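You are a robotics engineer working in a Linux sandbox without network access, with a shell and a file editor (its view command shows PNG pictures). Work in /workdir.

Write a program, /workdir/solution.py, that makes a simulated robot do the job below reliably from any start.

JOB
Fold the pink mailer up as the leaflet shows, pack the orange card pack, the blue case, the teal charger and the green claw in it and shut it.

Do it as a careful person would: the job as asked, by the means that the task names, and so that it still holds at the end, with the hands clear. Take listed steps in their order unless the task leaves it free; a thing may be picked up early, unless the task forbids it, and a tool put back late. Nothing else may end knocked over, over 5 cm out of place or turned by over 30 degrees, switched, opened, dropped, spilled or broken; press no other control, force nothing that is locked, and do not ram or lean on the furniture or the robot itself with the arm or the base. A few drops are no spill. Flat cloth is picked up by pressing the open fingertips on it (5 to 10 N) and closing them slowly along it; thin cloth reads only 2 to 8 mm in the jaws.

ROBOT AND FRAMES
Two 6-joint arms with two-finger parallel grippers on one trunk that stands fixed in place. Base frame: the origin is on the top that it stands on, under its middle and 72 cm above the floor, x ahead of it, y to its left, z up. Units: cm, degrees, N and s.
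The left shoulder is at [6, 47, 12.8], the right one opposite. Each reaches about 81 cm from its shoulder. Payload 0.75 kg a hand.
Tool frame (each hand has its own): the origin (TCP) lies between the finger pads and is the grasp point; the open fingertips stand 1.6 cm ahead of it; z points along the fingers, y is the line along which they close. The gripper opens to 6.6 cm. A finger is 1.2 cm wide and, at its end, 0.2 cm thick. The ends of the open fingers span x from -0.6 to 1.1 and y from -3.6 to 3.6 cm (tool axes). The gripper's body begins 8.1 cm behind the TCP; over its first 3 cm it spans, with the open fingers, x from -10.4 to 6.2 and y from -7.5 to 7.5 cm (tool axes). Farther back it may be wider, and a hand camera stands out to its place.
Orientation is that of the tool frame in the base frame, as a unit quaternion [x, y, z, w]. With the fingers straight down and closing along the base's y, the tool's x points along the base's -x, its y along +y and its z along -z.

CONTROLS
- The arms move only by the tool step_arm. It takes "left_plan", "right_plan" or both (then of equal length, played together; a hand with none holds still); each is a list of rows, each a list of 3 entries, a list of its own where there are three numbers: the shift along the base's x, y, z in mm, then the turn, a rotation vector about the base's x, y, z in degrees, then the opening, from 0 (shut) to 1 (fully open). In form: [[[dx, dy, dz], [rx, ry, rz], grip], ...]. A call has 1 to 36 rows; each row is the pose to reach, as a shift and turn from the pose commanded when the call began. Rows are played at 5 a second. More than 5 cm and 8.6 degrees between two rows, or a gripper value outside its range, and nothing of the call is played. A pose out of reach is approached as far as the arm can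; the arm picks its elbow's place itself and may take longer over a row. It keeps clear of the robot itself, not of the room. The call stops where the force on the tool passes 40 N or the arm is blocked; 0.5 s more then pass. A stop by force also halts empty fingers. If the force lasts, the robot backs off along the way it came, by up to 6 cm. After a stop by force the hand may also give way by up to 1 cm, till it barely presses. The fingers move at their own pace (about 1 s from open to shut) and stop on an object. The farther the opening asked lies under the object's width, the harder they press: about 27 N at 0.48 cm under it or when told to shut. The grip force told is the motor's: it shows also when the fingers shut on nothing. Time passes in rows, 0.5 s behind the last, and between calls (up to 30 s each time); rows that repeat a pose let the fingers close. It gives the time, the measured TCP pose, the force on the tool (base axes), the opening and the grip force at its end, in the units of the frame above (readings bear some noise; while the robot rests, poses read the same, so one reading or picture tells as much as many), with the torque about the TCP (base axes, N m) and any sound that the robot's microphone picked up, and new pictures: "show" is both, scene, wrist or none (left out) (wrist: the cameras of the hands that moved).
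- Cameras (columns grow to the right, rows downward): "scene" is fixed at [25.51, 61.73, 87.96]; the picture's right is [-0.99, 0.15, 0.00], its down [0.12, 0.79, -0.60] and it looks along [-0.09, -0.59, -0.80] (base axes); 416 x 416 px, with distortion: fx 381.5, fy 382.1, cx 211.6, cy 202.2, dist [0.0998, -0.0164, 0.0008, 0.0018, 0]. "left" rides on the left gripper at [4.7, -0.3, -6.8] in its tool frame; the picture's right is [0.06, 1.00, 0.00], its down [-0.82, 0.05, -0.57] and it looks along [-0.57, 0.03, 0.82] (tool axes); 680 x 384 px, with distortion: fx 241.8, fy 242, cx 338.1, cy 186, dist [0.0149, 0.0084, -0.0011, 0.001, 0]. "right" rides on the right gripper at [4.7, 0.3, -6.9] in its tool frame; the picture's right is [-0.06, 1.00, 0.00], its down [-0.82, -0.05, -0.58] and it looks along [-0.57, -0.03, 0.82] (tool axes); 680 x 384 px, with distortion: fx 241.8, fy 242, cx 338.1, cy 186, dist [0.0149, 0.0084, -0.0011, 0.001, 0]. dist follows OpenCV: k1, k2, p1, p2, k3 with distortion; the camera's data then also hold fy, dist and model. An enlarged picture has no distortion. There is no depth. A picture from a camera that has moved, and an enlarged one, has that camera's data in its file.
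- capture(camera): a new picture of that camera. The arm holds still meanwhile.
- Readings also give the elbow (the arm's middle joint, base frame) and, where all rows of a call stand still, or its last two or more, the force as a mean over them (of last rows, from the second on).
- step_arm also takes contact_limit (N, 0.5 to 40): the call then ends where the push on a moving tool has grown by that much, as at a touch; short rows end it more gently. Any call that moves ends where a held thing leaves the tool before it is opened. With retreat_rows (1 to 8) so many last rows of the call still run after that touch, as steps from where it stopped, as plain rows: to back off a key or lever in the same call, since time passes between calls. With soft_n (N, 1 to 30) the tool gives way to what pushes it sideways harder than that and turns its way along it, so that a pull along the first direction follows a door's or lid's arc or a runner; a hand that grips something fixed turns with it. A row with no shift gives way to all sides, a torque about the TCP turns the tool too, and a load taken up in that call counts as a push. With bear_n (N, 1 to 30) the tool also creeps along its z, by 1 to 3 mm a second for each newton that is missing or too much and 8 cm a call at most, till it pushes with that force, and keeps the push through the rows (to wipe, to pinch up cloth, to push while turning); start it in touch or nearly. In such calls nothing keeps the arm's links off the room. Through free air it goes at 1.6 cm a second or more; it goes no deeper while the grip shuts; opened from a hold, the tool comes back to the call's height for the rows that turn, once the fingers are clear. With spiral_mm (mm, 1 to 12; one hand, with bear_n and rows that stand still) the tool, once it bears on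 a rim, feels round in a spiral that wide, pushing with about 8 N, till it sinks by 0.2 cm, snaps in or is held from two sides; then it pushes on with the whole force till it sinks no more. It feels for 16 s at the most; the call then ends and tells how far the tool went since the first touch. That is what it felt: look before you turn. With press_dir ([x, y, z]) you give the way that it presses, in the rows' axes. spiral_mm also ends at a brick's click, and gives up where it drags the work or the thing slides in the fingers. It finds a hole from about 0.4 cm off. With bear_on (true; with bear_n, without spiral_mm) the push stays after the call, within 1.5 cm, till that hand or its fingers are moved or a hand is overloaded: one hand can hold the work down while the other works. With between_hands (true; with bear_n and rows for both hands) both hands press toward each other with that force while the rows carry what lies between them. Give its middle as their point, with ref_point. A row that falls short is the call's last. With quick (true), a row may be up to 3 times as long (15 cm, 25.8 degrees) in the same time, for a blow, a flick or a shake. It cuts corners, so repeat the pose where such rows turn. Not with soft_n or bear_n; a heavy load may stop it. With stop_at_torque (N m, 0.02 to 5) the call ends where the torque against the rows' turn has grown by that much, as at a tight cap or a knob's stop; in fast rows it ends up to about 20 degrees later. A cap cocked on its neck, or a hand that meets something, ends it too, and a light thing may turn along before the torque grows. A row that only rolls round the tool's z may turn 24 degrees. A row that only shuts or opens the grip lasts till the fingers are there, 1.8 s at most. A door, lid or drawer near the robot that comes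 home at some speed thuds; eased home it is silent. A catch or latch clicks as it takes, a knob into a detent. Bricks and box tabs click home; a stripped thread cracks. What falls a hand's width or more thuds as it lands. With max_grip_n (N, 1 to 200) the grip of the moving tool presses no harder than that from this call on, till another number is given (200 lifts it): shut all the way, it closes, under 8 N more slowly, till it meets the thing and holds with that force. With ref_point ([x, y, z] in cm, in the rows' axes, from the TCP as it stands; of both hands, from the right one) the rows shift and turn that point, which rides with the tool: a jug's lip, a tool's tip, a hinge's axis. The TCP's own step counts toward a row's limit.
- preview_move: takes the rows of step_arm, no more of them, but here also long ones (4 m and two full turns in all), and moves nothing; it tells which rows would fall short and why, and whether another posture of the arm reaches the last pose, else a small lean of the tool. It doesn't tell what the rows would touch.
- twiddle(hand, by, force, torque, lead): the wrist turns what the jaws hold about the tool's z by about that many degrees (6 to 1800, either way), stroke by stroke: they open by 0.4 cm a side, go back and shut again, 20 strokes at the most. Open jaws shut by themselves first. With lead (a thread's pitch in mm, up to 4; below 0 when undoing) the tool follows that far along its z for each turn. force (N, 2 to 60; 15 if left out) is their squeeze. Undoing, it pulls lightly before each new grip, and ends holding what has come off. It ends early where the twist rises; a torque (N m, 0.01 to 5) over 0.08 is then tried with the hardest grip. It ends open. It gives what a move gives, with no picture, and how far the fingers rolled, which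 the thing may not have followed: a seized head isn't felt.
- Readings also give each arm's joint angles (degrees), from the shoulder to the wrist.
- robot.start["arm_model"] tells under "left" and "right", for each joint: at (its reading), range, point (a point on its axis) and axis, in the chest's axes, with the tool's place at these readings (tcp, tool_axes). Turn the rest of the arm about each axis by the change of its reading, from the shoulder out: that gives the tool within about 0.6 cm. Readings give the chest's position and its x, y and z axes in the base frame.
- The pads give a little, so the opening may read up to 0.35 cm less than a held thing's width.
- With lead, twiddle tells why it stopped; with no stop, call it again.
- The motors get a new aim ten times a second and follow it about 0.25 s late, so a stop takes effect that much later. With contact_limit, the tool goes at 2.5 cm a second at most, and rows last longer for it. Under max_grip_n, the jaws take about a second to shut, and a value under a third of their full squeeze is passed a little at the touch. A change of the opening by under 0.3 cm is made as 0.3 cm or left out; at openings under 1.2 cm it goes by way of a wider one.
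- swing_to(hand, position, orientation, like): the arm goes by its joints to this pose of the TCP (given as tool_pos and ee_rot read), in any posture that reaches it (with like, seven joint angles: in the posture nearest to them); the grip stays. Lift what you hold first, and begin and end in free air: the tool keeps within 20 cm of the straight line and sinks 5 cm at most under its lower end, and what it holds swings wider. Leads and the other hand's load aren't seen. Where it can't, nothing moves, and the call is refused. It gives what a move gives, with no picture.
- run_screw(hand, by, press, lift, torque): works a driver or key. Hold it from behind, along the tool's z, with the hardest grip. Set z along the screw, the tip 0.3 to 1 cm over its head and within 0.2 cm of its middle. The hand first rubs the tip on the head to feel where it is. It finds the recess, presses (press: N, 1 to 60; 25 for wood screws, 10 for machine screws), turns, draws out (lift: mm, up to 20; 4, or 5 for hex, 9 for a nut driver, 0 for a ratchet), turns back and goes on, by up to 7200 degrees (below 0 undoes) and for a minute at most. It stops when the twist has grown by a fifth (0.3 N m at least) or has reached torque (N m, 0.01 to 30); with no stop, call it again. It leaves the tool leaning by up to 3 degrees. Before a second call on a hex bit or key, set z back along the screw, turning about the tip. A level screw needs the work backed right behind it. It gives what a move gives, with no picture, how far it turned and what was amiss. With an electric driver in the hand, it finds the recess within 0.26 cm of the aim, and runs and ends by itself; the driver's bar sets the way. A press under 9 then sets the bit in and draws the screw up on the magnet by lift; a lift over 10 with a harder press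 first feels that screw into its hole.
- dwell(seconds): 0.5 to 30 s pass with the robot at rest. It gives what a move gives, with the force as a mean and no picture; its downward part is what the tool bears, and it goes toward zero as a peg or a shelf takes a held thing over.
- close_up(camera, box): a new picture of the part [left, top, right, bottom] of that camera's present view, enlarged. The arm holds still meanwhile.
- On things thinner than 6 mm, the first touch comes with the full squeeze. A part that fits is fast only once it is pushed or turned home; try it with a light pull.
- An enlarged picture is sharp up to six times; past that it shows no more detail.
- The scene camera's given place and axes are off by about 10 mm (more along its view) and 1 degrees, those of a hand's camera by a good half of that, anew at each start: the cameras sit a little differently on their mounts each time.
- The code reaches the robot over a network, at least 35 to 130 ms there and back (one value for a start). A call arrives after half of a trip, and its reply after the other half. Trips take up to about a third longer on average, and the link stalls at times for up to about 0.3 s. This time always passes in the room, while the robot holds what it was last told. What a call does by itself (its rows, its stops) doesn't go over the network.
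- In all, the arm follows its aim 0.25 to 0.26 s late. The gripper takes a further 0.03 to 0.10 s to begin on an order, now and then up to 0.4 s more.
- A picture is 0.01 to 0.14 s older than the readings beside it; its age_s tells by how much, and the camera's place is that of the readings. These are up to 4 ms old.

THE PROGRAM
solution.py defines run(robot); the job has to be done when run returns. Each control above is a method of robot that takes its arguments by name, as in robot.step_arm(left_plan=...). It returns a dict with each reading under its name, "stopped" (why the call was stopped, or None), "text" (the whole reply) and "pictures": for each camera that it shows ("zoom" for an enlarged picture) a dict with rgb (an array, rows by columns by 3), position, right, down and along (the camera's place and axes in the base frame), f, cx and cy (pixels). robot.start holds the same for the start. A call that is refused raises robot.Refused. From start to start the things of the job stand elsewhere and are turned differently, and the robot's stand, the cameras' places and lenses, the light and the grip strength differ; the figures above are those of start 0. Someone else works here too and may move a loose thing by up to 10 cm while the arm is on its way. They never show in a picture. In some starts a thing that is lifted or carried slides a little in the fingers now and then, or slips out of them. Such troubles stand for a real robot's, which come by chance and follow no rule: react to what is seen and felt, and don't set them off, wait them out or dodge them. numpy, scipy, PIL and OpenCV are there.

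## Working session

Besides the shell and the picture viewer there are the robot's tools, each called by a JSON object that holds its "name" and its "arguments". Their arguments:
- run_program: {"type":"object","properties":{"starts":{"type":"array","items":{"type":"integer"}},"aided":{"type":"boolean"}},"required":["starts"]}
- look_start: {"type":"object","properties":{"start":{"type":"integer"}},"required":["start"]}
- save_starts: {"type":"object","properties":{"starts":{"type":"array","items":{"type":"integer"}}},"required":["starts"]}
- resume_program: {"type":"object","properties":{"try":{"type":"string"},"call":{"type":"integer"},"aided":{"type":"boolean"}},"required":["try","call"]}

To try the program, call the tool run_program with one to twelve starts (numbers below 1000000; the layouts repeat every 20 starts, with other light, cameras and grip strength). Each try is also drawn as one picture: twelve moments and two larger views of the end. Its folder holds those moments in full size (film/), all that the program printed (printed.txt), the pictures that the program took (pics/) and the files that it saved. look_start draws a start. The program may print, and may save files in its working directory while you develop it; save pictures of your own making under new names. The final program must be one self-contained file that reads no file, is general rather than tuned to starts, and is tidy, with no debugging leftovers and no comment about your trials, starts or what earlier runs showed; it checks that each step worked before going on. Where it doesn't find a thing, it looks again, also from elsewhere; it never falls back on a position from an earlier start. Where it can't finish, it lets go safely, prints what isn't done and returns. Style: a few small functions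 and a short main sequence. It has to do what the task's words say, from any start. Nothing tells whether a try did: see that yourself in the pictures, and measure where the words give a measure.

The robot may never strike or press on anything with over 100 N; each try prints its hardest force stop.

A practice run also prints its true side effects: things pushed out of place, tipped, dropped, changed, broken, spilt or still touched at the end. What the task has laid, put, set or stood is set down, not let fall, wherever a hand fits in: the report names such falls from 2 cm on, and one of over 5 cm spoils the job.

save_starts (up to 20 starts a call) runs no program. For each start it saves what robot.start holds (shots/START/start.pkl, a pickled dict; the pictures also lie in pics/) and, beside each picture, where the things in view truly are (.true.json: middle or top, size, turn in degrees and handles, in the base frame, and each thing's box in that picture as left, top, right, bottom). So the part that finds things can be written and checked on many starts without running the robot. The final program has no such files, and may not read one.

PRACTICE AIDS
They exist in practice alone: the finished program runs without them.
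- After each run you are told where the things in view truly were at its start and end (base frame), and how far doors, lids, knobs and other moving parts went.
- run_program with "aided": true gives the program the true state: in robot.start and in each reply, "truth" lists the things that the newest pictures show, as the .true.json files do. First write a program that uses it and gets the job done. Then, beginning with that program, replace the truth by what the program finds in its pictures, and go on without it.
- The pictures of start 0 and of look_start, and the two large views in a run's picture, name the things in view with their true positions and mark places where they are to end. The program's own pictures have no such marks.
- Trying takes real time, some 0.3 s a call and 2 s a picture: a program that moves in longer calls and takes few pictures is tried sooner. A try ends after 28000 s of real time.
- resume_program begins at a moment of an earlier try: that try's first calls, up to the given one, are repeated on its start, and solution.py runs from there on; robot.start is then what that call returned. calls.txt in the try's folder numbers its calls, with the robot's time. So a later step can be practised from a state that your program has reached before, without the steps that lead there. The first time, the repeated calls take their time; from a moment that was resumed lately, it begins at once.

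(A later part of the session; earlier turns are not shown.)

```bash
cd /workdir; cat src/b_arms.py src/d_cell.py
```

```text
# ---------------------------------------------------------------- moving

# Per joint: the sag under gravity (rad per N m), the lag that friction leaves, and the stiffness (N m per rad).
SAG = np.radians([0, .16, .11, .55, .35, 0])
LAG, LAG_PER_LOAD = np.radians([[.18, .55, .48, .25, .28, .22], [0, .07, 0, 0, 0, 0]])
STIFFNESS = np.array([160, 265, 227, 60, 60, 30.])
PARKED = {LEFT: np.radians([0, -22, 108, 0, 88, 0]), RIGHT: np.radians([0, -22, 108, 0, 88, 0])}

Posture = namedtuple('Posture', 'q gap force', defaults=[0 * Z])


class Arms:
    """Moves the hands to true poses, making up for the joints' offsets, sag and friction."""

    def __init__(self, robot):
        self.robot = robot
        self.offset = {hand: np.zeros(6) for hand in HANDS}     # true angles minus read ones
        self.heading = {hand: np.zeros(6) for hand in HANDS}    # the way that each joint last moved
        self.reading, self.aim, self.sent = robot.start, {}, {}
        self.clicks, self.last_moved = 0, LEFT
        self.anchor()

    def anchor(self):
        """Rows count from the commanded pose, which is not told at the start or after a stop: command a known one."""
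        for hand in HANDS:
            position, R = self.read_pose(hand)
            with suppress(self.robot.Refused):
                self.reading = self.robot.swing_to(hand=hand, position=(position + Z).tolist(), orientation=list(self.reading[hand + '_ee_rot']),
                                                   like=list(self.reading[hand + '_joint angles']))
            self.sent[hand] = position + Z, R
            self.aim[hand] = Posture(self.read(hand) + self.offset[hand], self.reading[hand + '_finger_gap'])

    def back_off(self):
        """Let go of whatever the hands hold and draw them back, the working hand first."""
        for hand in self.last_moved, OTHER[self.last_moved]:
            tip, R, gap, *_ = self.pose(hand)
            if gap > .08 and self.reading[hand + '_grasp_force'] > 3:
                gap = min(gap + 2, OPEN)
            away = tip + 7 * unit(.5 * Z - R[:, 2]) * (tip[2] < 15 or gap < OPEN - .2)
            for pose in Pose(tip, R, gap), Pose(away, R, gap, step=SLOW):
                with suppress(Failed):
                    self.follow(hand, [pose] * 2)
        self.anchor()

    def read_pose(self, hand):
        return np.array(self.reading[hand + '_tool_pos']), Rotation.from_quat(self.reading[hand + '_ee_rot']).as_matrix()

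    def read(self, hand):
        position, R = self.read_pose(hand)
        return joints_for(hand, position + R @ TIP, R)

    def pose(self, hand):
        """Where the hand truly is."""
        return Pose(*tip_of(hand, self.read(hand) + self.offset[hand]), self.reading[hand + '_finger_gap'])

    def aimed(self, hand):
        return Pose(*tip_of(hand, self.aim[hand].q), *self.aim[hand][1:])

    def balls(self, hand):
        return arm_balls(hand, *self.aim[hand][:2])

    def set_offset(self, hand, offset):
        self.aim[hand] = self.aim[hand]._replace(q=self.aim[hand].q + offset - self.offset[hand])
        self.offset[hand] = offset

    def command(self, hand, posture):
        """The pose to ask for so that the arm comes to this posture next."""
        points, axes, R = chain(hand, posture.q)
        weights = (8.8, points[2], 2), (5.9, points[4], 4), (8.8, (points[4] + points[5]) / 2, 6)
        gravity = sum(-weight / 100 * np.cross(axes, at - points)[:, 2] * (np.arange(6) < joints) for weight, at, joints in weights)
        push = np.cross(axes, points[5] + R @ TIP - points) @ posture.force / 100 / STIFFNESS
        self.heading[hand] = np.clip(self.heading[hand] + (posture.q - self.aim[hand].q + push / 2) / np.radians(.12), -1, 1)
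        self.aim[hand] = posture
        points, _, R = chain(hand, posture.q - self.offset[hand] - SAG * gravity + push
                             + self.heading[hand] * (LAG + LAG_PER_LOAD * abs(gravity)))
        return points[5], R

    def send(self, rows, **options):
        """Send rows that give a position, axes and opening for each hand. Tells what went wrong, if anything."""
        try:
            self.reading = self.robot.step_arm(**options, **{hand + '_plan': [
                [(10 * (p - self.sent[hand][0])).tolist(), turn_of(R @ self.sent[hand][1].T).tolist(), float(np.clip(gap / OPEN, 0, 1))]
                for p, R, gap in (row[hand] for row in rows)] for hand in rows[0]})
        except self.robot.Refused as refusal:
            return f'refused: {refusal}'
        self.sent.update({hand: row[:2] for hand, row in rows[-1].items()})
        self.clicks += str(self.reading.get('heard')).count('click')
        return self.reading['stopped'] or 'out of reach' in self.reading['text'] and 'a pose is out of reach'

    def play(self, tracks, **options):
        """Go through equally long lists of postures, five a second."""
        rows, last, self.last_moved = [], {hand: self.sent[hand] for hand in tracks}, list(tracks)[0]
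        for postures in zip(*tracks.values()):
            now = {hand: self.command(hand, posture) for hand, posture in zip(tracks, postures)}
            steps = {hand: (now[hand][0] - last[hand][0], turn_of(now[hand][1] @ last[hand][1].T)) for hand in tracks}
            count = 1 + int(max(max(np.linalg.norm(s) / 4.9, np.linalg.norm(t) / 8.5) for s, t in steps.values()))
            rows += [{hand: (last[hand][0] + s * share, turn(t * share) @ last[hand][1], self.aim[hand].gap)
                      for hand, (s, t) in steps.items()} for share in np.arange(1, count + 1) / count]
            last = now
        for first in range(0, len(rows), 36):
            if trouble := self.send(rows[first:first + 36], **options):
                for hand in HANDS:
                    self.aim[hand] = Posture(self.read(hand) + self.offset[hand], self.aim[hand].gap)
                    self.heading[hand] = np.zeros(6)
                    self.sent[hand] = self.command(hand, self.aim[hand])
                raise Failed(trouble)

    def move(self, paths, **options):
        """Go straight from pose to pose. The hands reach their nth poses together."""
        tracks, last = {hand: [] for hand in paths}, {hand: self.aimed(hand) for hand in paths}
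        for poses in zip(*paths.values()):
            now = dict(zip(paths, poses))
            turns = {hand: turn_of(now[hand].R @ last[hand].R.T) for hand in paths}
            count = 1 + int(max(max(np.linalg.norm(now[hand].tip - last[hand].tip) / now[hand].step, np.linalg.norm(turns[hand]) / 7,
                                    abs(now[hand].gap - last[hand].gap) / 1.3) for hand in paths))
            for hand in paths:
                a, b = last[hand], now[hand]
                for share in np.arange(1, count + 1) / count:
                    q = joints_for(hand, a.tip + (b.tip - a.tip) * share, turn(turns[hand] * share) @ a.R)
                    tracks[hand].append(Posture(q, a.gap + (b.gap - a.gap) * share, a.force + (b.force - a.force) * share))
            last = now
        self.play(tracks, **options)

    def insist(self, hand, pose):
        """Stay for the pose's pause and push as hard as it takes to get there, up to the pose's force."""
        points, axes, _ = chain(hand, self.aim[hand].q)
        way, push = unit(pose.force), np.linalg.norm(self.aim[hand].force)
        give = ((np.cross(axes, pose.tip - points) @ way) ** 2 / STIFFNESS).sum() / 100 + 1e-6
        for _ in range(pose.pause):
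            self.move({hand: [pose._replace(force=push * way)] * 2})
            push = np.clip(push + .8 * (pose.tip - self.pose(hand).tip) @ way / give, 0, np.linalg.norm(pose.force))

    def follow(self, hand, path):
        for (pause, squeeze), poses in groupby(path, lambda pose: (pose.pause, pose.squeeze)):
            if pause:
                self.insist(hand, next(poses))
            else:
                self.move({hand: list(poses)}, max_grip_n=squeeze)


def joint_line(hand, a, b):
    """Rows that go straight from the posture a to b."""
    length = np.linalg.norm(np.diff(tip_of(hand, np.linspace(a, b, 7))[0], axis=0), axis=1).sum()
    return np.linspace(a, b, 2 + int(max(length / 4, np.degrees(np.linalg.norm(b - a)) / 8)))[1:]


def route(hand, start, goal, room):
    """Rows from start to goal that keep room(postures) up: two trees of postures grow at random until they meet."""
    def is_free(a, b):
        track = np.linspace(a, b, 3 + int(np.linalg.norm(b - a) / .06))
        return (room(track) >= np.minimum(margin, (at_ends + 4 * cdist(track, [start, goal])).min(1))).all()

    def shortened(way):
        skip = next(n for n in range(len(way) - 1, 0, -1) if n == 1 or is_free(way[0], way[n]))
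        return [*joint_line(hand, way[0], way[skip]), *(shortened(way[skip:]) if skip < len(way) - 1 else [])]

    at_ends, random, trees = room(np.array([start, goal])) - .3, np.random.default_rng(0), ([[start]], [[goal]])
    for count, margin in enumerate(np.linspace(2.5, .8, 2000)):
        mine, other = trees[count % 2], trees[1 - count % 2]
        branch = mine[random.integers(len(mine))]
        step = np.radians(random.normal([0, -12, 0, 0, 0, 0], [20, 20, 20, 30, 30, 30])) * random.uniform(.1, 1) * (count > 0)
        branch = branch + [np.clip(branch[-1] + step, LOWEST, HIGHEST)]
        if is_free(*branch[-2:]):
            mine.append(branch)
            nearest = min(other, key=lambda twig: np.linalg.norm(twig[-1] - branch[-1]))
            for twig in other[0], other[-1], nearest:
                if is_free(branch[-1], twig[-1]):
                    return shortened((branch + twig[::-1])[::1 - count % 2 * 2])
    raise Failed(f'no free way for the {hand} arm')


# ---------------------------------------------------------------- the workplace

LENS_TO_TIP, SIGHT = np.array([-4.4, 0, 8.4]), unit([-.33, 0, 1])     # in the tool frame; the sight passes the fingers


class Cell:
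    """The robot with what it knows of the things on the table."""

    def __init__(self, robot):
        self.robot, self.arms = robot, Arms(robot)
        self.mounts = {camera: np.zeros(6) for camera in (*HANDS, 'scene')}
        self.white = dict.fromkeys(self.mounts, 1)              # the colour in which each camera sees the table
        self.scene = View(robot.start['pictures']['scene'], 'scene', self.arms)
        self.box = None
        self.unsure, self.locked, self.packed = [], [], []      # creases being worked, creases that are fast, things in the mailer
        self.setbacks = []                                      # where the mailer lay when attempts at the present step failed
        self.furniture = ROUND_POLE
        self.board = self.table = None

    def set_board(self, x, y, yaw):
        """The board lies square to the table, which reaches past everything on it. The leaflet leans behind the pole, before a wall."""
        self.board = np.array([x, y, (yaw + 90) % 180 - 90])
        middle, R = np.array([x, y, 0]), turn(self.board[2] * Z)
        plate = as_balls(table_grid((-15, -7), (15.1, 7.1), 1).reshape(-1, 3) @ R.T + middle - .3 * Z, 1)
        load = as_balls(table_grid((-12, -3), (12.1, 3.1), 2).reshape(-1, 3) @ R.T + middle + 1.7 * Z, 2.5)
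        leaflet = as_balls([R @ [-11 - z / 3, y, z] for y in range(-27, 19, 3) for z in range(0, 43, 3)], 3)
        leaflet = leaflet[distance(leaflet * [1, 1, 0, 1], plate) > 1]
        standing = np.vstack([plate[:, :3], *SHOULDER.values()]) @ R[:, :2]
        wall = as_balls([R @ [min(standing[:, 0].min() - 14, -28) - 1e4, 0, 30]], 1e4)
        self.furniture = np.vstack([ROUND_POLE, wall, leaflet, plate, load])
        self.table = R[:, :2], standing.min(0) - 12, standing.max(0) + 5

    def inland(self, points):
        """How far the points lie from the table's edges."""
        axes, low, high = self.table
        return np.minimum(points @ axes - low, high - points @ axes).min(-1)

    def corrected(self, view):
        view.place = view.true_place(self.mounts[view.camera], self.arms.offset.get(view.camera))
        return view

    def picture(self, camera):
        return self.corrected(View(self.robot.capture(camera=camera)['pictures'][camera], camera, self.arms, self.white[camera]))

    def close_up(self, points):
        """An enlarged picture of these points from the scene camera."""
        size = len(self.scene.pink)
        pixels = np.clip(self.corrected(self.scene).pixels(points), 0, size)
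        side = int(np.clip(np.ptp(pixels, axis=0).max() + 16, size / 6, size))
        left, top = np.clip((pixels.min(0) + pixels.max(0) - side) / 2, 0, size - side).astype(int).tolist()
        reply = self.robot.close_up(camera='scene', box=[left, top, left + side, top + side])
        return self.corrected(View(reply['pictures']['zoom'], 'scene', self.arms))

    def obstacles(self, hand):
        return np.vstack([self.furniture, self.arms.balls(OTHER[hand])] + ([box_balls(self.box)] if self.box else []))

    def swing(self, hand, q, gap=OPEN, load=False):
        def room(track):
            balls = arm_balls(hand, track, max(gap, self.arms.aim[hand].gap))
            if load:
                tip, R = tip_of(hand, track)
                balls = np.hstack([balls] + [as_balls(tip + x * R[..., 0], 2)[:, None] for x in (-4, 0, 4)])
            return np.c_[distance(balls, obstacles), distance(balls[:, :19], BASES[hand]), balls[..., 2] - balls[..., 3], 2.5 + leeway(track) / 2].min(1)

        obstacles = self.obstacles(hand)
        self.arms.play({hand: [Posture(row, gap) for row in route(hand, self.arms.aim[hand].q, q, room)]})

    def travel(self, hand, pose, load=False):
        self.swing(hand, joints_for(hand, pose.tip, pose.R), pose.gap, load)

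    def park(self, *hands):
        for hand in hands:
            if abs(self.arms.aim[hand].q - PARKED[hand]).max() > .15:
                self.swing(hand, PARKED[hand])


@contextmanager
def optional(cell):
    """For a move that the job can do without."""
    try:
        yield
    except Failed:
        cell.arms.back_off()


def watch(cell, hand, target, reach=32, attempt=0):
    """Turn the hand's camera on the target from the arm's own side, and from elsewhere with each attempt."""
    toward = bearing_of(target - SHOULDER[hand])
    sides = np.roll([0, 35, -35], -attempt)
    R = np.array([pointing(toward + side, tilt) for side in sides for tilt in (18, 8, -4)])
    q = joints_for(hand, target + R @ (LENS_TO_TIP - reach * SIGHT), R)
    ease, q = leeway(q), np.clip(q, LOWEST, HIGHEST)
    room = distance(arm_balls(hand, q, OPEN), cell.obstacles(hand)).min(1)
    best = (np.minimum(room, 4) + np.clip(ease, -10, 4) / 10).argmax()
    if room[best] < 2.5:
        cell.park(hand)
    elif abs(q[best] - cell.arms.aim[hand].q).max() > .08:
        cell.swing(hand, q[best])


def viewpoints(cell, hand, target, count):
    """Postures, as unlike each other as may be, from which the hand's camera looks at the target."""
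    random = np.random.default_rng(1)
    R = turn(random.normal(0, 28, (1500, 3)) * [1, 1, 0]) @ turn(random.uniform(-180, 180, (1500, 1)) * Z) @ turn(180 * Y)
    eye = target + random.normal(0, 5, (1500, 3)) * [1, 1, 0] - R @ SIGHT * random.uniform(22, 32, (1500, 1))
    tip = eye + R @ LENS_TO_TIP
    q = joints_for(hand, tip, R)
    q = q[(leeway(q) > 12) & (abs(q[:, 3]) < 1.5) & (abs(q[:, 5]) < 2.3) & (tip[:, 2] > 11) & (R[:, 2, 2] < -.6)
          & (np.linalg.norm(tip - SHOULDER[hand], axis=1) > 16)]
    balls = arm_balls(hand, q, OPEN)
    q = q[(distance(balls, cell.obstacles(hand)).min(1) > 6) & (balls[:, :19, 0].min(1) > 8) & (balls[..., 2].min(1) > 10)]
    if len(q) < count:
        raise Failed(f'the {hand} hand cannot get a view of the mailer')
    chosen = [abs(q[:, 3:] - [0, 1, 0]).sum(1).argmin()]
    while len(chosen) < count:
        chosen.append(cdist(q * [2, 2, 2, 1, 1.5, .8], q[chosen] * [2, 2, 2, 1, 1.5, .8]).min(1).argmax())
    return sorted(q[chosen], key=lambda angles: angles[5])


def table_colour(cell, views):
    """The colour, at a brightness of 1, that the table has round the flat blank."""
    around = (EDGE + 2.5 * EDGE_NORMAL)[RIM]
    around = placed(frames(cell.box), around, EDGE_PANEL[RIM])[panel_at(around) < 0]
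    colours = np.vstack([sample(view.rgb, view.pixels(around)[None])[0] for view in views])
    colours = colours[colours[:, 1] > .7 * np.percentile(colours[:, 1], 90)]
    return np.median(colours / colours.mean(1, keepdims=True), 0)


def calibrate(cell):
    """Use the flat blank as a target to find the joints' offsets and the cameras' true places."""
    blank = box_balls(cell.box)[:, :3]
    middle = np.array([cell.box['x'], cell.box['y'], 0])
    views = [cell.close_up(blank)]
    for hand in HANDS:
        for q in viewpoints(cell, hand, middle, 9):
            with optional(cell):
                cell.swing(hand, q)
                cell.arms.reading = cell.robot.dwell(seconds=.5)
                views.append(cell.picture(hand))
        with optional(cell):
            cell.park(hand)
    for _ in range(2):
        fixes = [(view, fix) for view in views if (fix := locate_camera(cell.corrected(view), cell.box))]
        cell.box, offsets, cell.mounts = calibration_from(fixes, cell.box)
        for hand in HANDS:
            cell.arms.set_offset(hand, offsets[hand])
    cell.white.update({hand: table_colour(cell, [view for view in views if view.camera == hand]) for hand in HANDS})
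    return views


def survey(cell):
    """Find the blank and the board, then calibrate."""
    cell.park(RIGHT, LEFT)
    views = [cell.picture('scene')]
    for hand, x, y in (LEFT, 35, 15), (RIGHT, 25, -20), (LEFT, 25, 28), (RIGHT, 28, 0):
        if not (spot_blank(views) and spot_board(views)):
            watch(cell, hand, np.array([x, y, 0]))
            views.append(cell.picture(hand))
            cell.park(hand)
    cell.box, board = spot_blank(views), spot_board(views)
    if not (cell.box and board):
        raise Failed('the mailer or the board is nowhere to be seen')
    cell.set_board(*board)
    views += calibrate(cell)
    cell.set_board(*spot_board([cell.corrected(view) for view in views]) or board)


def outline_points(box, margin):
    points = box_balls(box)[:, :3]
    return np.vstack([points + margin * way for way in (X, Y, -X, -Y)])


def look(cell):
    """Bring the mailer's state up to date from all three cameras."""
    middle = np.array([cell.box['x'], cell.box['y'], 3])
    worked = placed(frames(cell.box), FACE, FACE_PANEL)[carried_by(*cell.unsure or ['floor'])[FACE_PANEL]].mean(0)
    for attempt in range(3):
        for hand in sorted(HANDS, key=lambda hand: cell.arms.aimed(hand).tip[2]):
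            with optional(cell):
                watch(cell, hand, (middle + worked) / 2, attempt=attempt)
        views = [cell.close_up(outline_points(cell.box, 4 + 5 * attempt)), *map(cell.picture, HANDS)]
        seen = see_mailer(views, cell.box, cell.unsure, [name for name in list(PANELS)[1:] if name not in cell.locked])
        if support(views, seen, carried_by('floor')) > 120:
            cell.box, cell.unsure = seen, []
            return
    raise Failed('the mailer cannot be made out')


def glance(cell):
    """Check with the scene camera that the mailer has stayed in its place."""
    views, whole = [cell.close_up(outline_points(cell.box, 4))], carried_by('floor')
    seen = see_mailer(views, cell.box, [], [])
    shift = abs(box_balls(seen) - box_balls(cell.box)).max()
    if shift > .6 and support(views, seen, whole) > max(support(views, cell.box, whole), 0) + 30:
        cell.box = seen
        if shift > 3:
            raise Failed('the mailer has moved')
```

```bash
cd /workdir; cat src/e_plan.py src/h_job.py
```

```text
# ---------------------------------------------------------------- one hand holds, the other works

class Work(NamedTuple):
    paths: list                         # any one of them does the work; like the holds, they are in the mailer's frame
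    holds: list = []                    # short paths, one of which the other hand takes first
    stages: list = []                   # the creases' angles on the way
    result: dict = {}                   # those that the work should leave
    held: dict = {}                     # those that the hold brings about
    hands: tuple = HANDS
    drawbacks: list = 0                 # added to the cost of each path
    spared: np.ndarray = POLE[1:]       # balls in the base frame that the lid has to keep off
    stroke: Callable = Arms.follow


Plan = namedtuple('Plan', 'cost way worker path hold')
Drag = namedtuple('Drag', 'count strain hold balls')

HOLD_FORCE, DRAG_FORCE = 12, 5


def place_of(box):
    return np.array([box['x'], box['y'], box['yaw']])


def at_place(place, pose):
    """A pose of the mailer's frame in the base frame, for one place of the mailer or many."""
    R = turn(place[..., 2:] * Z)
    return pose._replace(tip=R @ pose.tip + place * [1, 1, 0], R=R @ pose.R, force=R @ pose.force)


def on_box(cell, path):
    return [at_place(place_of(cell.box), pose) for pose in path]


def shaped(box, changes=()):
    """The mailer in its own frame, with some creases at other angles."""
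    return {**box, 'x': 0, 'y': 0, 'yaw': 0, 'tipped': 0, **dict(changes)}


def raised(*shapes):
    """Balls for the card that is off the table."""
    card = np.unique(np.vstack([box_balls(shape) for shape in shapes]).round(1), axis=0)
    return np.vstack([card[card[:, 2] > .6], [0, 0, -9, 0]])


def presses(*spots, brace=0 * Z):
    """Holds with the shut fingers on card that lies on the table, braced sideways with this force."""
    holds = []
    for (x, y), tilt, bearing, roll in product(spots, (10, 28, 44), range(0, 360, 30), (0, 90, -90)):
        tip, R = np.array([x, y, CARD + (.2 if roll else .6) * sin(tilt)]), pointing(bearing, tilt, roll)
        holds.append([Pose(tip + 7 * Z, R, 0), Pose(tip + .6 * Z, R, 0), Pose(tip, R, 0, step=SLOW), Pose(tip, R, 0, -.7 * HOLD_FORCE * Z),
                      Pose(tip, R, 0, brace - HOLD_FORCE * Z)])
    return holds


def pinch(shape, name, spot, slant, flip):
    """A hold on a panel at a spot of the blank. At slant 0 the hand comes over the edge that faces the crease."""
    R, shift = frame_of(shape, name)
    y, z = flip * Z, -turn(slant * Z) @ PANELS[name].outward
    tip, R = R @ [*spot, CARD / 2] + shift, R @ np.transpose([np.cross(y, z), y, z])
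    return [Pose(tip - 5 * R[:, 2], R, 4), Pose(tip, R, 4), Pose(tip, R, 0), Pose(tip, R, 0), Pose(tip, R, 0)]


def clear_places(cell, places, shapes, spared=POLE[1:]):
    """How much room the mailer has at each place, from the things around it and from falling off the table."""
    def least(chart, points):
        points = np.unique(np.vstack([np.round(points * [.7, .7, 0]) / .7, 0 * Z]), axis=0)
        return in_parts(lambda part: sample(chart, (points @ turn(part[:, 2:] * Z).swapaxes(1, 2) + part[:, None] - grid[0, 0])[..., :2]).min(1), places)

    def away(things):
        return distance(np.dstack([grid, grid[..., 2]]), things * [1, 1, 0, 1])

    grid = table_grid((-40, -80), (80, 80), 1.)
    outline = np.vstack([placed(frames(shape), EDGE[RIM], EDGE_PANEL[RIM]) for shape in shapes])
    weights = np.array([placed(frames(shape), FACE, FACE_PANEL).mean(0) for shape in shapes])
    card, stands, others = raised(*shapes)[:, :3], np.vstack([POLE, *BASES.values()]), cell.furniture[len(ROUND_POLE):]
    return np.min([least(away(others[others[:, 2] < 4]), outline) + .5,
                   least(away(stands[stands[:, 2] < 4]), card[card[:, 2] < 10]) + 1,        # flat card passes under the robot's feet
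                   least(away(stands[stands[:, 2] > 9]), card),
                   least(away(spared), card[card[:, 2] > 7]) + 1,
                   least(cell.inland(grid), np.c_[PANELS['floor'].outline, np.zeros(4)]) + 4,
                   least(cell.inland(grid), weights) - 3.5], 0)


class Ways:
    """The places of the mailer on a grid through its present one (which comes first), and the shortest free way to slide it to each."""
    STEP, SIZE, CORNER = np.array([2, 2, 10]), (22, 40, 36), np.array([0, -40, -180])
    MOVES = np.array(list(product((-1, 0, 1), repeat=3)))
    STRIDES = np.linalg.norm(MOVES * [2, 2, 3], axis=1) + 1e3 * ~MOVES.any(1)

    def __init__(self, cell):
        self.start = place_of(cell.box)
        self.places = (self.start - self.CORNER + np.argwhere(np.ones(self.SIZE)) * self.STEP) % (self.STEP * self.SIZE) + self.CORNER
        room = clear_places(cell, self.places, [shaped(cell.box)])
        if has_handle(cell.box):        # the hand on the front wall has to pass the pole, too
            room = np.minimum(room, distance(as_balls(self.places * [1, 1, 0] - turn(self.places[:, 2:] * Z) @ Y * 11, 1.5), ROUND_POLE))
        free = room > np.minimum(1, room[0] - .6 + .1 * self.remoteness(self.start))
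        toll = np.where(free & (self.places - self.CORNER >= [2, 2, 0]).all(1), np.maximum(0, 3 - room) ** 2, np.inf).reshape(self.SIZE)
        self.length = np.full(self.SIZE, np.inf)
        self.length[0, 0, 0] = 0
        for _ in range(50):
            self.length = np.minimum(self.length, toll + grey_erosion(self.length, structure=-self.STRIDES.reshape(3, 3, 3), mode='wrap'))

    def remoteness(self, place):
        return np.linalg.norm(((self.places - place + 180) % 360 - 180) * [1, 1, .3], axis=1)

    def to(self, index):
        trail = [np.array(np.unravel_index(index, self.SIZE))]
        while (trail[0] % self.SIZE).any():
            near = trail[0] + self.MOVES
            trail.insert(0, near[(self.length[tuple((near % self.SIZE).T)] + self.STRIDES).argmin()])
        shares = np.linspace(0, len(trail) - 1, max(len(trail), 9 * (index > 0)))
        way = np.transpose([np.interp(shares, range(len(trail)), part) for part in (trail - trail[0]).T]) * self.STEP + self.start
        return gaussian_filter1d(np.pad(way, ((4, 4), (0, 0)), 'reflect', reflect_type='odd'), 1, axis=0)[4:-4]


def awkwardness(q):
    return np.maximum(0, 1 - leeway(q) / 25) ** 2 + np.maximum(0, abs(q[..., 3]) - 1.4) ** 2 + 2 * np.maximum(0, abs(q[..., 2] - 1.7) - .6)


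def strain(cell, hand, poses, places):
    """For each place of the mailer, how awkward the poses are for this arm; infinite where it cannot take them."""
    cost, left, before = np.zeros(len(places)), np.arange(len(places)), None
    for pose in poses:
        there = at_place(places[left], pose)
        q = joints_for(hand, there.tip, there.R)
        fine = (leeway(q) > 2) & ((pose.force[2] > -1.9 or pose.tip[2] > 3) | (cell.inland(there.tip) > 3.5))
        if before is not None:
            fine &= abs(q - before).max(1) < 2
        cost[left] = np.where(fine, np.maximum(cost[left], awkwardness(q) + .04 * max(0, -pose.force[2]) * (1 + pose.R[2, 2])), np.inf)
        left, before = left[fine], q[fine]
    return cost


def ends(path):
    return path[:1] + path[-1:]


def swept(path):
    return np.array([hand_balls(*pose[:3]) for pose in path])


def arms_room(cell, place, worker, path, hold, card):
    """How far both arms keep off the room, each other and (behind the hands) the mailer."""
    card = np.c_[card[:, :3] @ turn(place[2] * Z).T + place * [1, 1, 0], card[:, 3]]
    arms = []
    for hand, poses in [(worker, path[::2] + path[-1:])] + [(OTHER[worker], ends(hold))] * bool(hold):
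        poses = [at_place(place, pose) for pose in poses]
        q = joints_for(hand, np.array([p.tip for p in poses]), np.array([p.R for p in poses]))
        balls = arm_balls(hand, q, max(p.gap for p in poses))
        yield distance(balls[:, :19], BASES[hand]).min()
        yield distance(balls[:, 8:], np.vstack([cell.furniture, BASES[OTHER[hand]]])).min()
        yield distance(balls[:, :8], cell.furniture).min() + .7
        yield distance(balls[:, 19:], card).min()
        arms.append(balls.reshape(-1, 4))
    if hold:
        yield distance(*arms).min()


def choose(cell, work, reluctance):
    """Where the mailer should lie for this work, and which hand takes which path and hold. After a setback it tries other ways."""
    def whim(count):
        return len(cell.setbacks) * random.uniform(0, .15, count)

    random = np.random.default_rng(len(cell.setbacks))
    shapes = [shaped(cell.box)] + [shaped(cell.box, work.held | stage) for stage in [{}, *work.stages]]
    card, still = raised(*shapes), box_balls(shapes[1])
    still = still[np.ptp([box_balls(shape) for shape in shapes[1:]], axis=0).max(1) < .01]
    holds = [hold for hold in work.holds
             if (distance(swept(hold[-1:])[:, 8:], raised(shapes[-1])) if hold[0].gap else distance(swept(hold[-1:]), card)).min() > .5]
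    ways = Ways(cell)
    length, room = ways.length.ravel(), clear_places(cell, ways.places, shapes, work.spared) + .3 * len(cell.setbacks)
    room[0] += 1.2
    effort = (reluctance * (length > 0) + (.3 * (ways.places[:, 2] != ways.places[0, 2]) + .025 * length) * (.2 if has_handle(cell.box) else 1)
              + .1 * np.maximum(0, 4 - room) + sum(.3 * np.maximum(0, 1 - ways.remoteness(place) / 12) for place in cell.setbacks))
    usable = np.flatnonzero((room > 2) & (effort < np.inf) & ((ways.places[:, 0] > 7) | (length == 0)))
    scrape = [np.interp(distance(swept(path)[:, 8:], still).min(), [-.3, 1], [.5, 0], left=np.inf) for path in work.paths]
    if work.holds:
        apart = [distance(swept([hold[-1] for hold in holds]), np.vstack(swept(path))).min(1) for path in work.paths if holds]
    else:
        holds, apart = [[]], np.full((len(work.paths), 1), 9)
    options = []
    for worker in work.hands:
        costs = np.array([effort[usable] + strain(cell, worker, path, ways.places[usable]) + cost
                          for path, cost in zip(work.paths, scrape + whim(len(scrape)) + work.drawbacks)])
        best = np.argsort(costs.min(0))[:900]
        holding = np.array([strain(cell, OTHER[worker], ends(hold), ways.places[usable[best]]) for hold in holds]) + whim((len(holds), 1))
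        for path, cost, gaps in zip(work.paths, costs[:, best], apart):
            total = cost + holding + np.where(gaps > 1, .1 * np.maximum(0, 4 - gaps), np.inf)[:, None]
            options += [(total[h, p], usable[best[p]], worker, path, holds[h]) for p, h in enumerate(total.argmin(0)) if total[h, p] < np.inf]
    for cost, index, *how in sorted(options, key=lambda option: option[0])[:800]:
        if all(gap > (1.3 if index else .7) for gap in arms_room(cell, ways.places[index], *how, card)):
            return Plan(cost, ways.to(index), *how)
    raise Failed('no place on the table suits this step')


def difficulty(cell, work):
    with suppress(Failed):
        return choose(cell, work, .4).cost
    return np.inf


def has_handle(box):
    return box['front'] > 60


def drag(cell, hand, holds, way):
    """The hold with which this hand takes the mailer through most places of the way."""
    R = turn(way[:, 2:] * Z)
    tips = np.array([R @ hold[-1].tip for hold in holds]) + way * [1, 1, 0]
    q = joints_for(hand, tips, np.array([R @ hold[-1].R for hold in holds]))
    balls = arm_balls(hand, q, 0)
    local = np.concatenate([(balls[..., :3] - way[:, None] * [1, 1, 0]) @ R, balls[..., 3:]], -1)[:, :, 8:]
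    fine = ((leeway(q) > 8) & (abs(np.diff(q, axis=1, prepend=q[:, :1])).max(-1) < 1) & (cell.inland(tips) + tips[..., 2] > 4)
            & (distance(balls, cell.furniture).min(-1) > 1.5) & (distance(local, raised(shaped(cell.box))).min(-1) > .7))
    counts = fine.cumprod(1).sum(1)
    strains = (awkwardness(q) * fine.cumprod(1)).max(1) + [1 + hold[-1].R[2, 2] for hold in holds]
    best = (counts - strains).argmax()
    return Drag(counts[best], strains[best], holds[best], balls[best])


def best_drag(cell, way):
    """The part of the way for the next slide, and the holds. Until the front wall gives a handle, it takes both hands to turn the blank."""
    options = []
    if has_handle(cell.box):
        groups = [[bearing_down(hold, 5) for hold in holding_front(cell.box, (-3, 3), cell.box['front'] + 3)]]
    else:
        groups = [presses(spot) for spot in [(x, 0) for x in range(-21, 22, 7)] + [(-5, 20), (5, 20)]]
        for left, right in product(*([drag(cell, hand, holds, way) for holds in groups] for hand in HANDS)):
            apart = [distance(a, b).min() > 2 for a, b in zip(left.balls, right.balls)]
            count, span = min(left.count, right.count, np.cumprod(apart).sum()), np.linalg.norm(left.hold[0].tip - right.hold[0].tip)
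            if count > 2 and span > 13 and np.ptp(way[:, 2]) > 3:
                options.append((count - left.strain - right.strain - 30 / span, way[:count], {LEFT: left.hold, RIGHT: right.hold}))
        way = way * [1, 1, 0] + way[0] * Z
    options = options or [(one.count - one.strain - np.linalg.norm(one.hold[-1].tip) / 8, way[:one.count], {hand: one.hold})
                          for hand, holds in product(HANDS, groups) if (one := drag(cell, hand, holds, way)).count > 2]
    if not options:
        raise Failed('neither hand can slide the mailer')
    return max(options, key=lambda option: option[0])[1:]


def take_hold(cell, hand, hold):
    path = on_box(cell, hold)
    cell.travel(hand, path[0])
    cell.arms.follow(hand, path[1:])
    if hold[0].gap > hold[-1].gap and cell.arms.pose(hand).gap < .06:
        raise Failed('the fingers missed the card')


def letting_go(hold):
    first, last = ends(hold)
    away = -6 * last.R[:, 2] if first.gap else first.tip - last.tip
    return [Pose(last.tip, last.R, last.gap), Pose(last.tip, last.R, first.gap), Pose(last.tip + away, last.R, first.gap)]


def slide(cell, way):
    """Slide the mailer along a way, as far as one hold allows."""
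    way, holds = best_drag(cell, way)
    cell.park(*HANDS)
    paths = {}
    for hand, hold in holds.items():
        take_hold(cell, hand, hold)
        poses = [at_place(place, hold[-1]) for place in way]
        paths[hand] = [b if hold[0].gap else b._replace(force=b.force + DRAG_FORCE * unit(b.tip - a.tip), step=SLOW) for a, b in zip(poses, poses[1:])]
    try:
        cell.arms.move(paths)
    finally:
        tip, R, *_ = cell.arms.pose(hand)
        cell.box.update(zip(('x', 'y', 'yaw'), way[np.argmin([np.linalg.norm(p.tip - tip) + 9 * np.linalg.norm(p.R - R) for p in poses])]))
    cell.arms.move({hand: [at_place(way[-1], pose) for pose in letting_go(hold)] for hand, hold in holds.items()})
    look(cell)


def set_upright(cell):
    """Press down a side that is still flat."""
    holds = presses(*[(x * side, 1) for side in SIDE if cell.box['outer' + SIDE[side]] < cell.box['outer' + SIDE[-side]] + 7 for x in (15, 20)])
    drags = {hand: drag(cell, hand, holds, place_of(cell.box)[None]) for hand in HANDS}
    hand = max(HANDS, key=lambda hand: 9 * drags[hand].count - drags[hand].strain)
    cell.park(OTHER[hand])
    take_hold(cell, hand, drags[hand].hold + letting_go(drags[hand].hold))
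    cell.box['tipped'] = 0
    look(cell)


def arrange(cell, work):
    """Bring the mailer to a place that suits the work."""
    for reluctance in .4, .8, 1.2, 2, 3, 5, 9, 9:
        if cell.box['tipped'] > 10:
            set_upright(cell)
        elif len((plan := choose(cell, work, reluctance)).way) > 1:
            slide(cell, plan.way)
        else:
            return plan
    raise Failed('the mailer does not slide to where it is needed')


def perform(cell, work):
    plan = arrange(cell, work)
    holder, release = OTHER[plan.worker], []
    cell.park(plan.worker if plan.hold else holder)
    cell.unsure = [name for name in work.held | work.result if not name.startswith(('top', 'inner'))]
    if plan.hold:
        release = on_box(cell, letting_go(plan.hold))
        take_hold(cell, holder, plan.hold)
        cell.box.update(work.held)
    glance(cell)
    path = on_box(cell, plan.path)
    cell.travel(plan.worker, path[0])
    work.stroke(cell.arms, plan.worker, path[1:])
    cell.box.update(work.result)
    cell.arms.follow(holder, release)
    look(cell)


# ---------------------------------------------------------------- the job

def see_to(cell, step, is_done, act, tries=8):
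    """Act until the step is seen to be done; after a mishap, let go and look first."""
    before, cell.setbacks = cell.setbacks, []
    while not is_done() and len(cell.setbacks) < tries:
        try:
            act()
        except Failed as failure:
            print(f'{step}: {failure}')
            cell.arms.back_off()
            look(cell)
        cell.setbacks.append(place_of(cell.box))
    cell.setbacks = before
    if not is_done():
        raise Failed(f'{step} did not work')


def fold(cell, make_work, name, least):
    see_to(cell, f'folding the {name}', lambda: cell.box[name] > least, lambda: perform(cell, make_work(cell.box, name, len(cell.setbacks))))


def lift(cell, flap):
    see_to(cell, f'lifting the {flap}', lambda: Crease(shaped(cell.box), flap).edge[2] > (2.6 if 'inner' in flap else 1.8) or cell.box[FLAPS[flap].root] > 45,
           lambda: perform(cell, lift_edge(flap, len(cell.setbacks))))


def easier_first(cell, make_work):
    """The two sides, beginning with the one whose work is easier from where the mailer lies."""
    return sorted(SIDE, key=lambda side: difficulty(cell, make_work(side)))


def fold_walls(cell):
    """The back wall is turned up by an ear, so its ears are creased while it still lies flat."""
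    lift(cell, 'front')
    fold(cell, fold_flap, 'front', 83)
    for side in easier_first(cell, lambda side: lift_edge('back ear' + SIDE[side], 0)):
        lift(cell, 'back ear' + SIDE[side])
        fold(cell, fold_flap, 'back ear' + SIDE[side], 80)
    fold(cell, raise_back, 'back', 22)
    for side in easier_first(cell, lambda side: fold_front_ear(cell.box, 'front ear' + SIDE[side], 0)):
        fold(cell, fold_front_ear, 'front ear' + SIDE[side], 78)


def lock_side(cell, side):
    """Each of its two tabs clicks as it goes home."""
    def act():
        lift(cell, 'inner' + SIDE[side])
        perform(cell, lock_again(side) if is_rolled(cell.box, side) else roll_side(cell.box, side))

    clicks = cell.arms.clicks + 2
    try:
        see_to(cell, 'locking a side', lambda: cell.arms.clicks >= clicks, act)
    except Failed:
        if not is_rolled(cell.box, side):
            raise
        print('A side stays rolled, but its tabs were not heard to click.')
    cell.locked += [name + SIDE[side] for name in ('outer', 'top', 'inner', 'front ear', 'back ear')]
    cell.box.update(dict.fromkeys(cell.locked, 90))


def pack_and_make_room(cell, name):
    see_to(cell, f'packing the {name}', lambda: name in cell.packed, lambda: pack(cell, name))
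    if THINGS[name].spread:
        done = []
        see_to(cell, 'making room', lambda: done, lambda: done.append(perform(cell, making_room(*THINGS[name].spread))))


def close_mailer(cell):
    for side in easier_first(cell, lambda side: fold_wing(cell.box, 'wing' + SIDE[side], 0)):
        fold(cell, fold_wing, 'wing' + SIDE[side], 84)
    fold(cell, fold_tuck, 'tuck', 45)
    fold(cell, shut_lid, 'lid', 177 - cell.box['back'])


def run(robot):
    cell, to_do = Cell(robot), ['fold the mailer', *(f'pack the {name}' for name in THINGS), 'shut the mailer']
    try:
        survey(cell)
        fold_walls(cell)
        for side in easier_first(cell, lambda side: roll_side(cell.box | {'outer' + SIDE[side]: 15}, side)):
            lock_side(cell, side)
        to_do.pop(0)
        for name in THINGS:
            pack_and_make_room(cell, name)
            to_do.pop(0)
        close_mailer(cell)
    except Failed as failure:
        print(f'Stopped: {failure}. Not done: {", ".join(to_do)}.')
        cell.arms.back_off()
    for hand in HANDS:
        with suppress(Failed):
            cell.park(hand)
```

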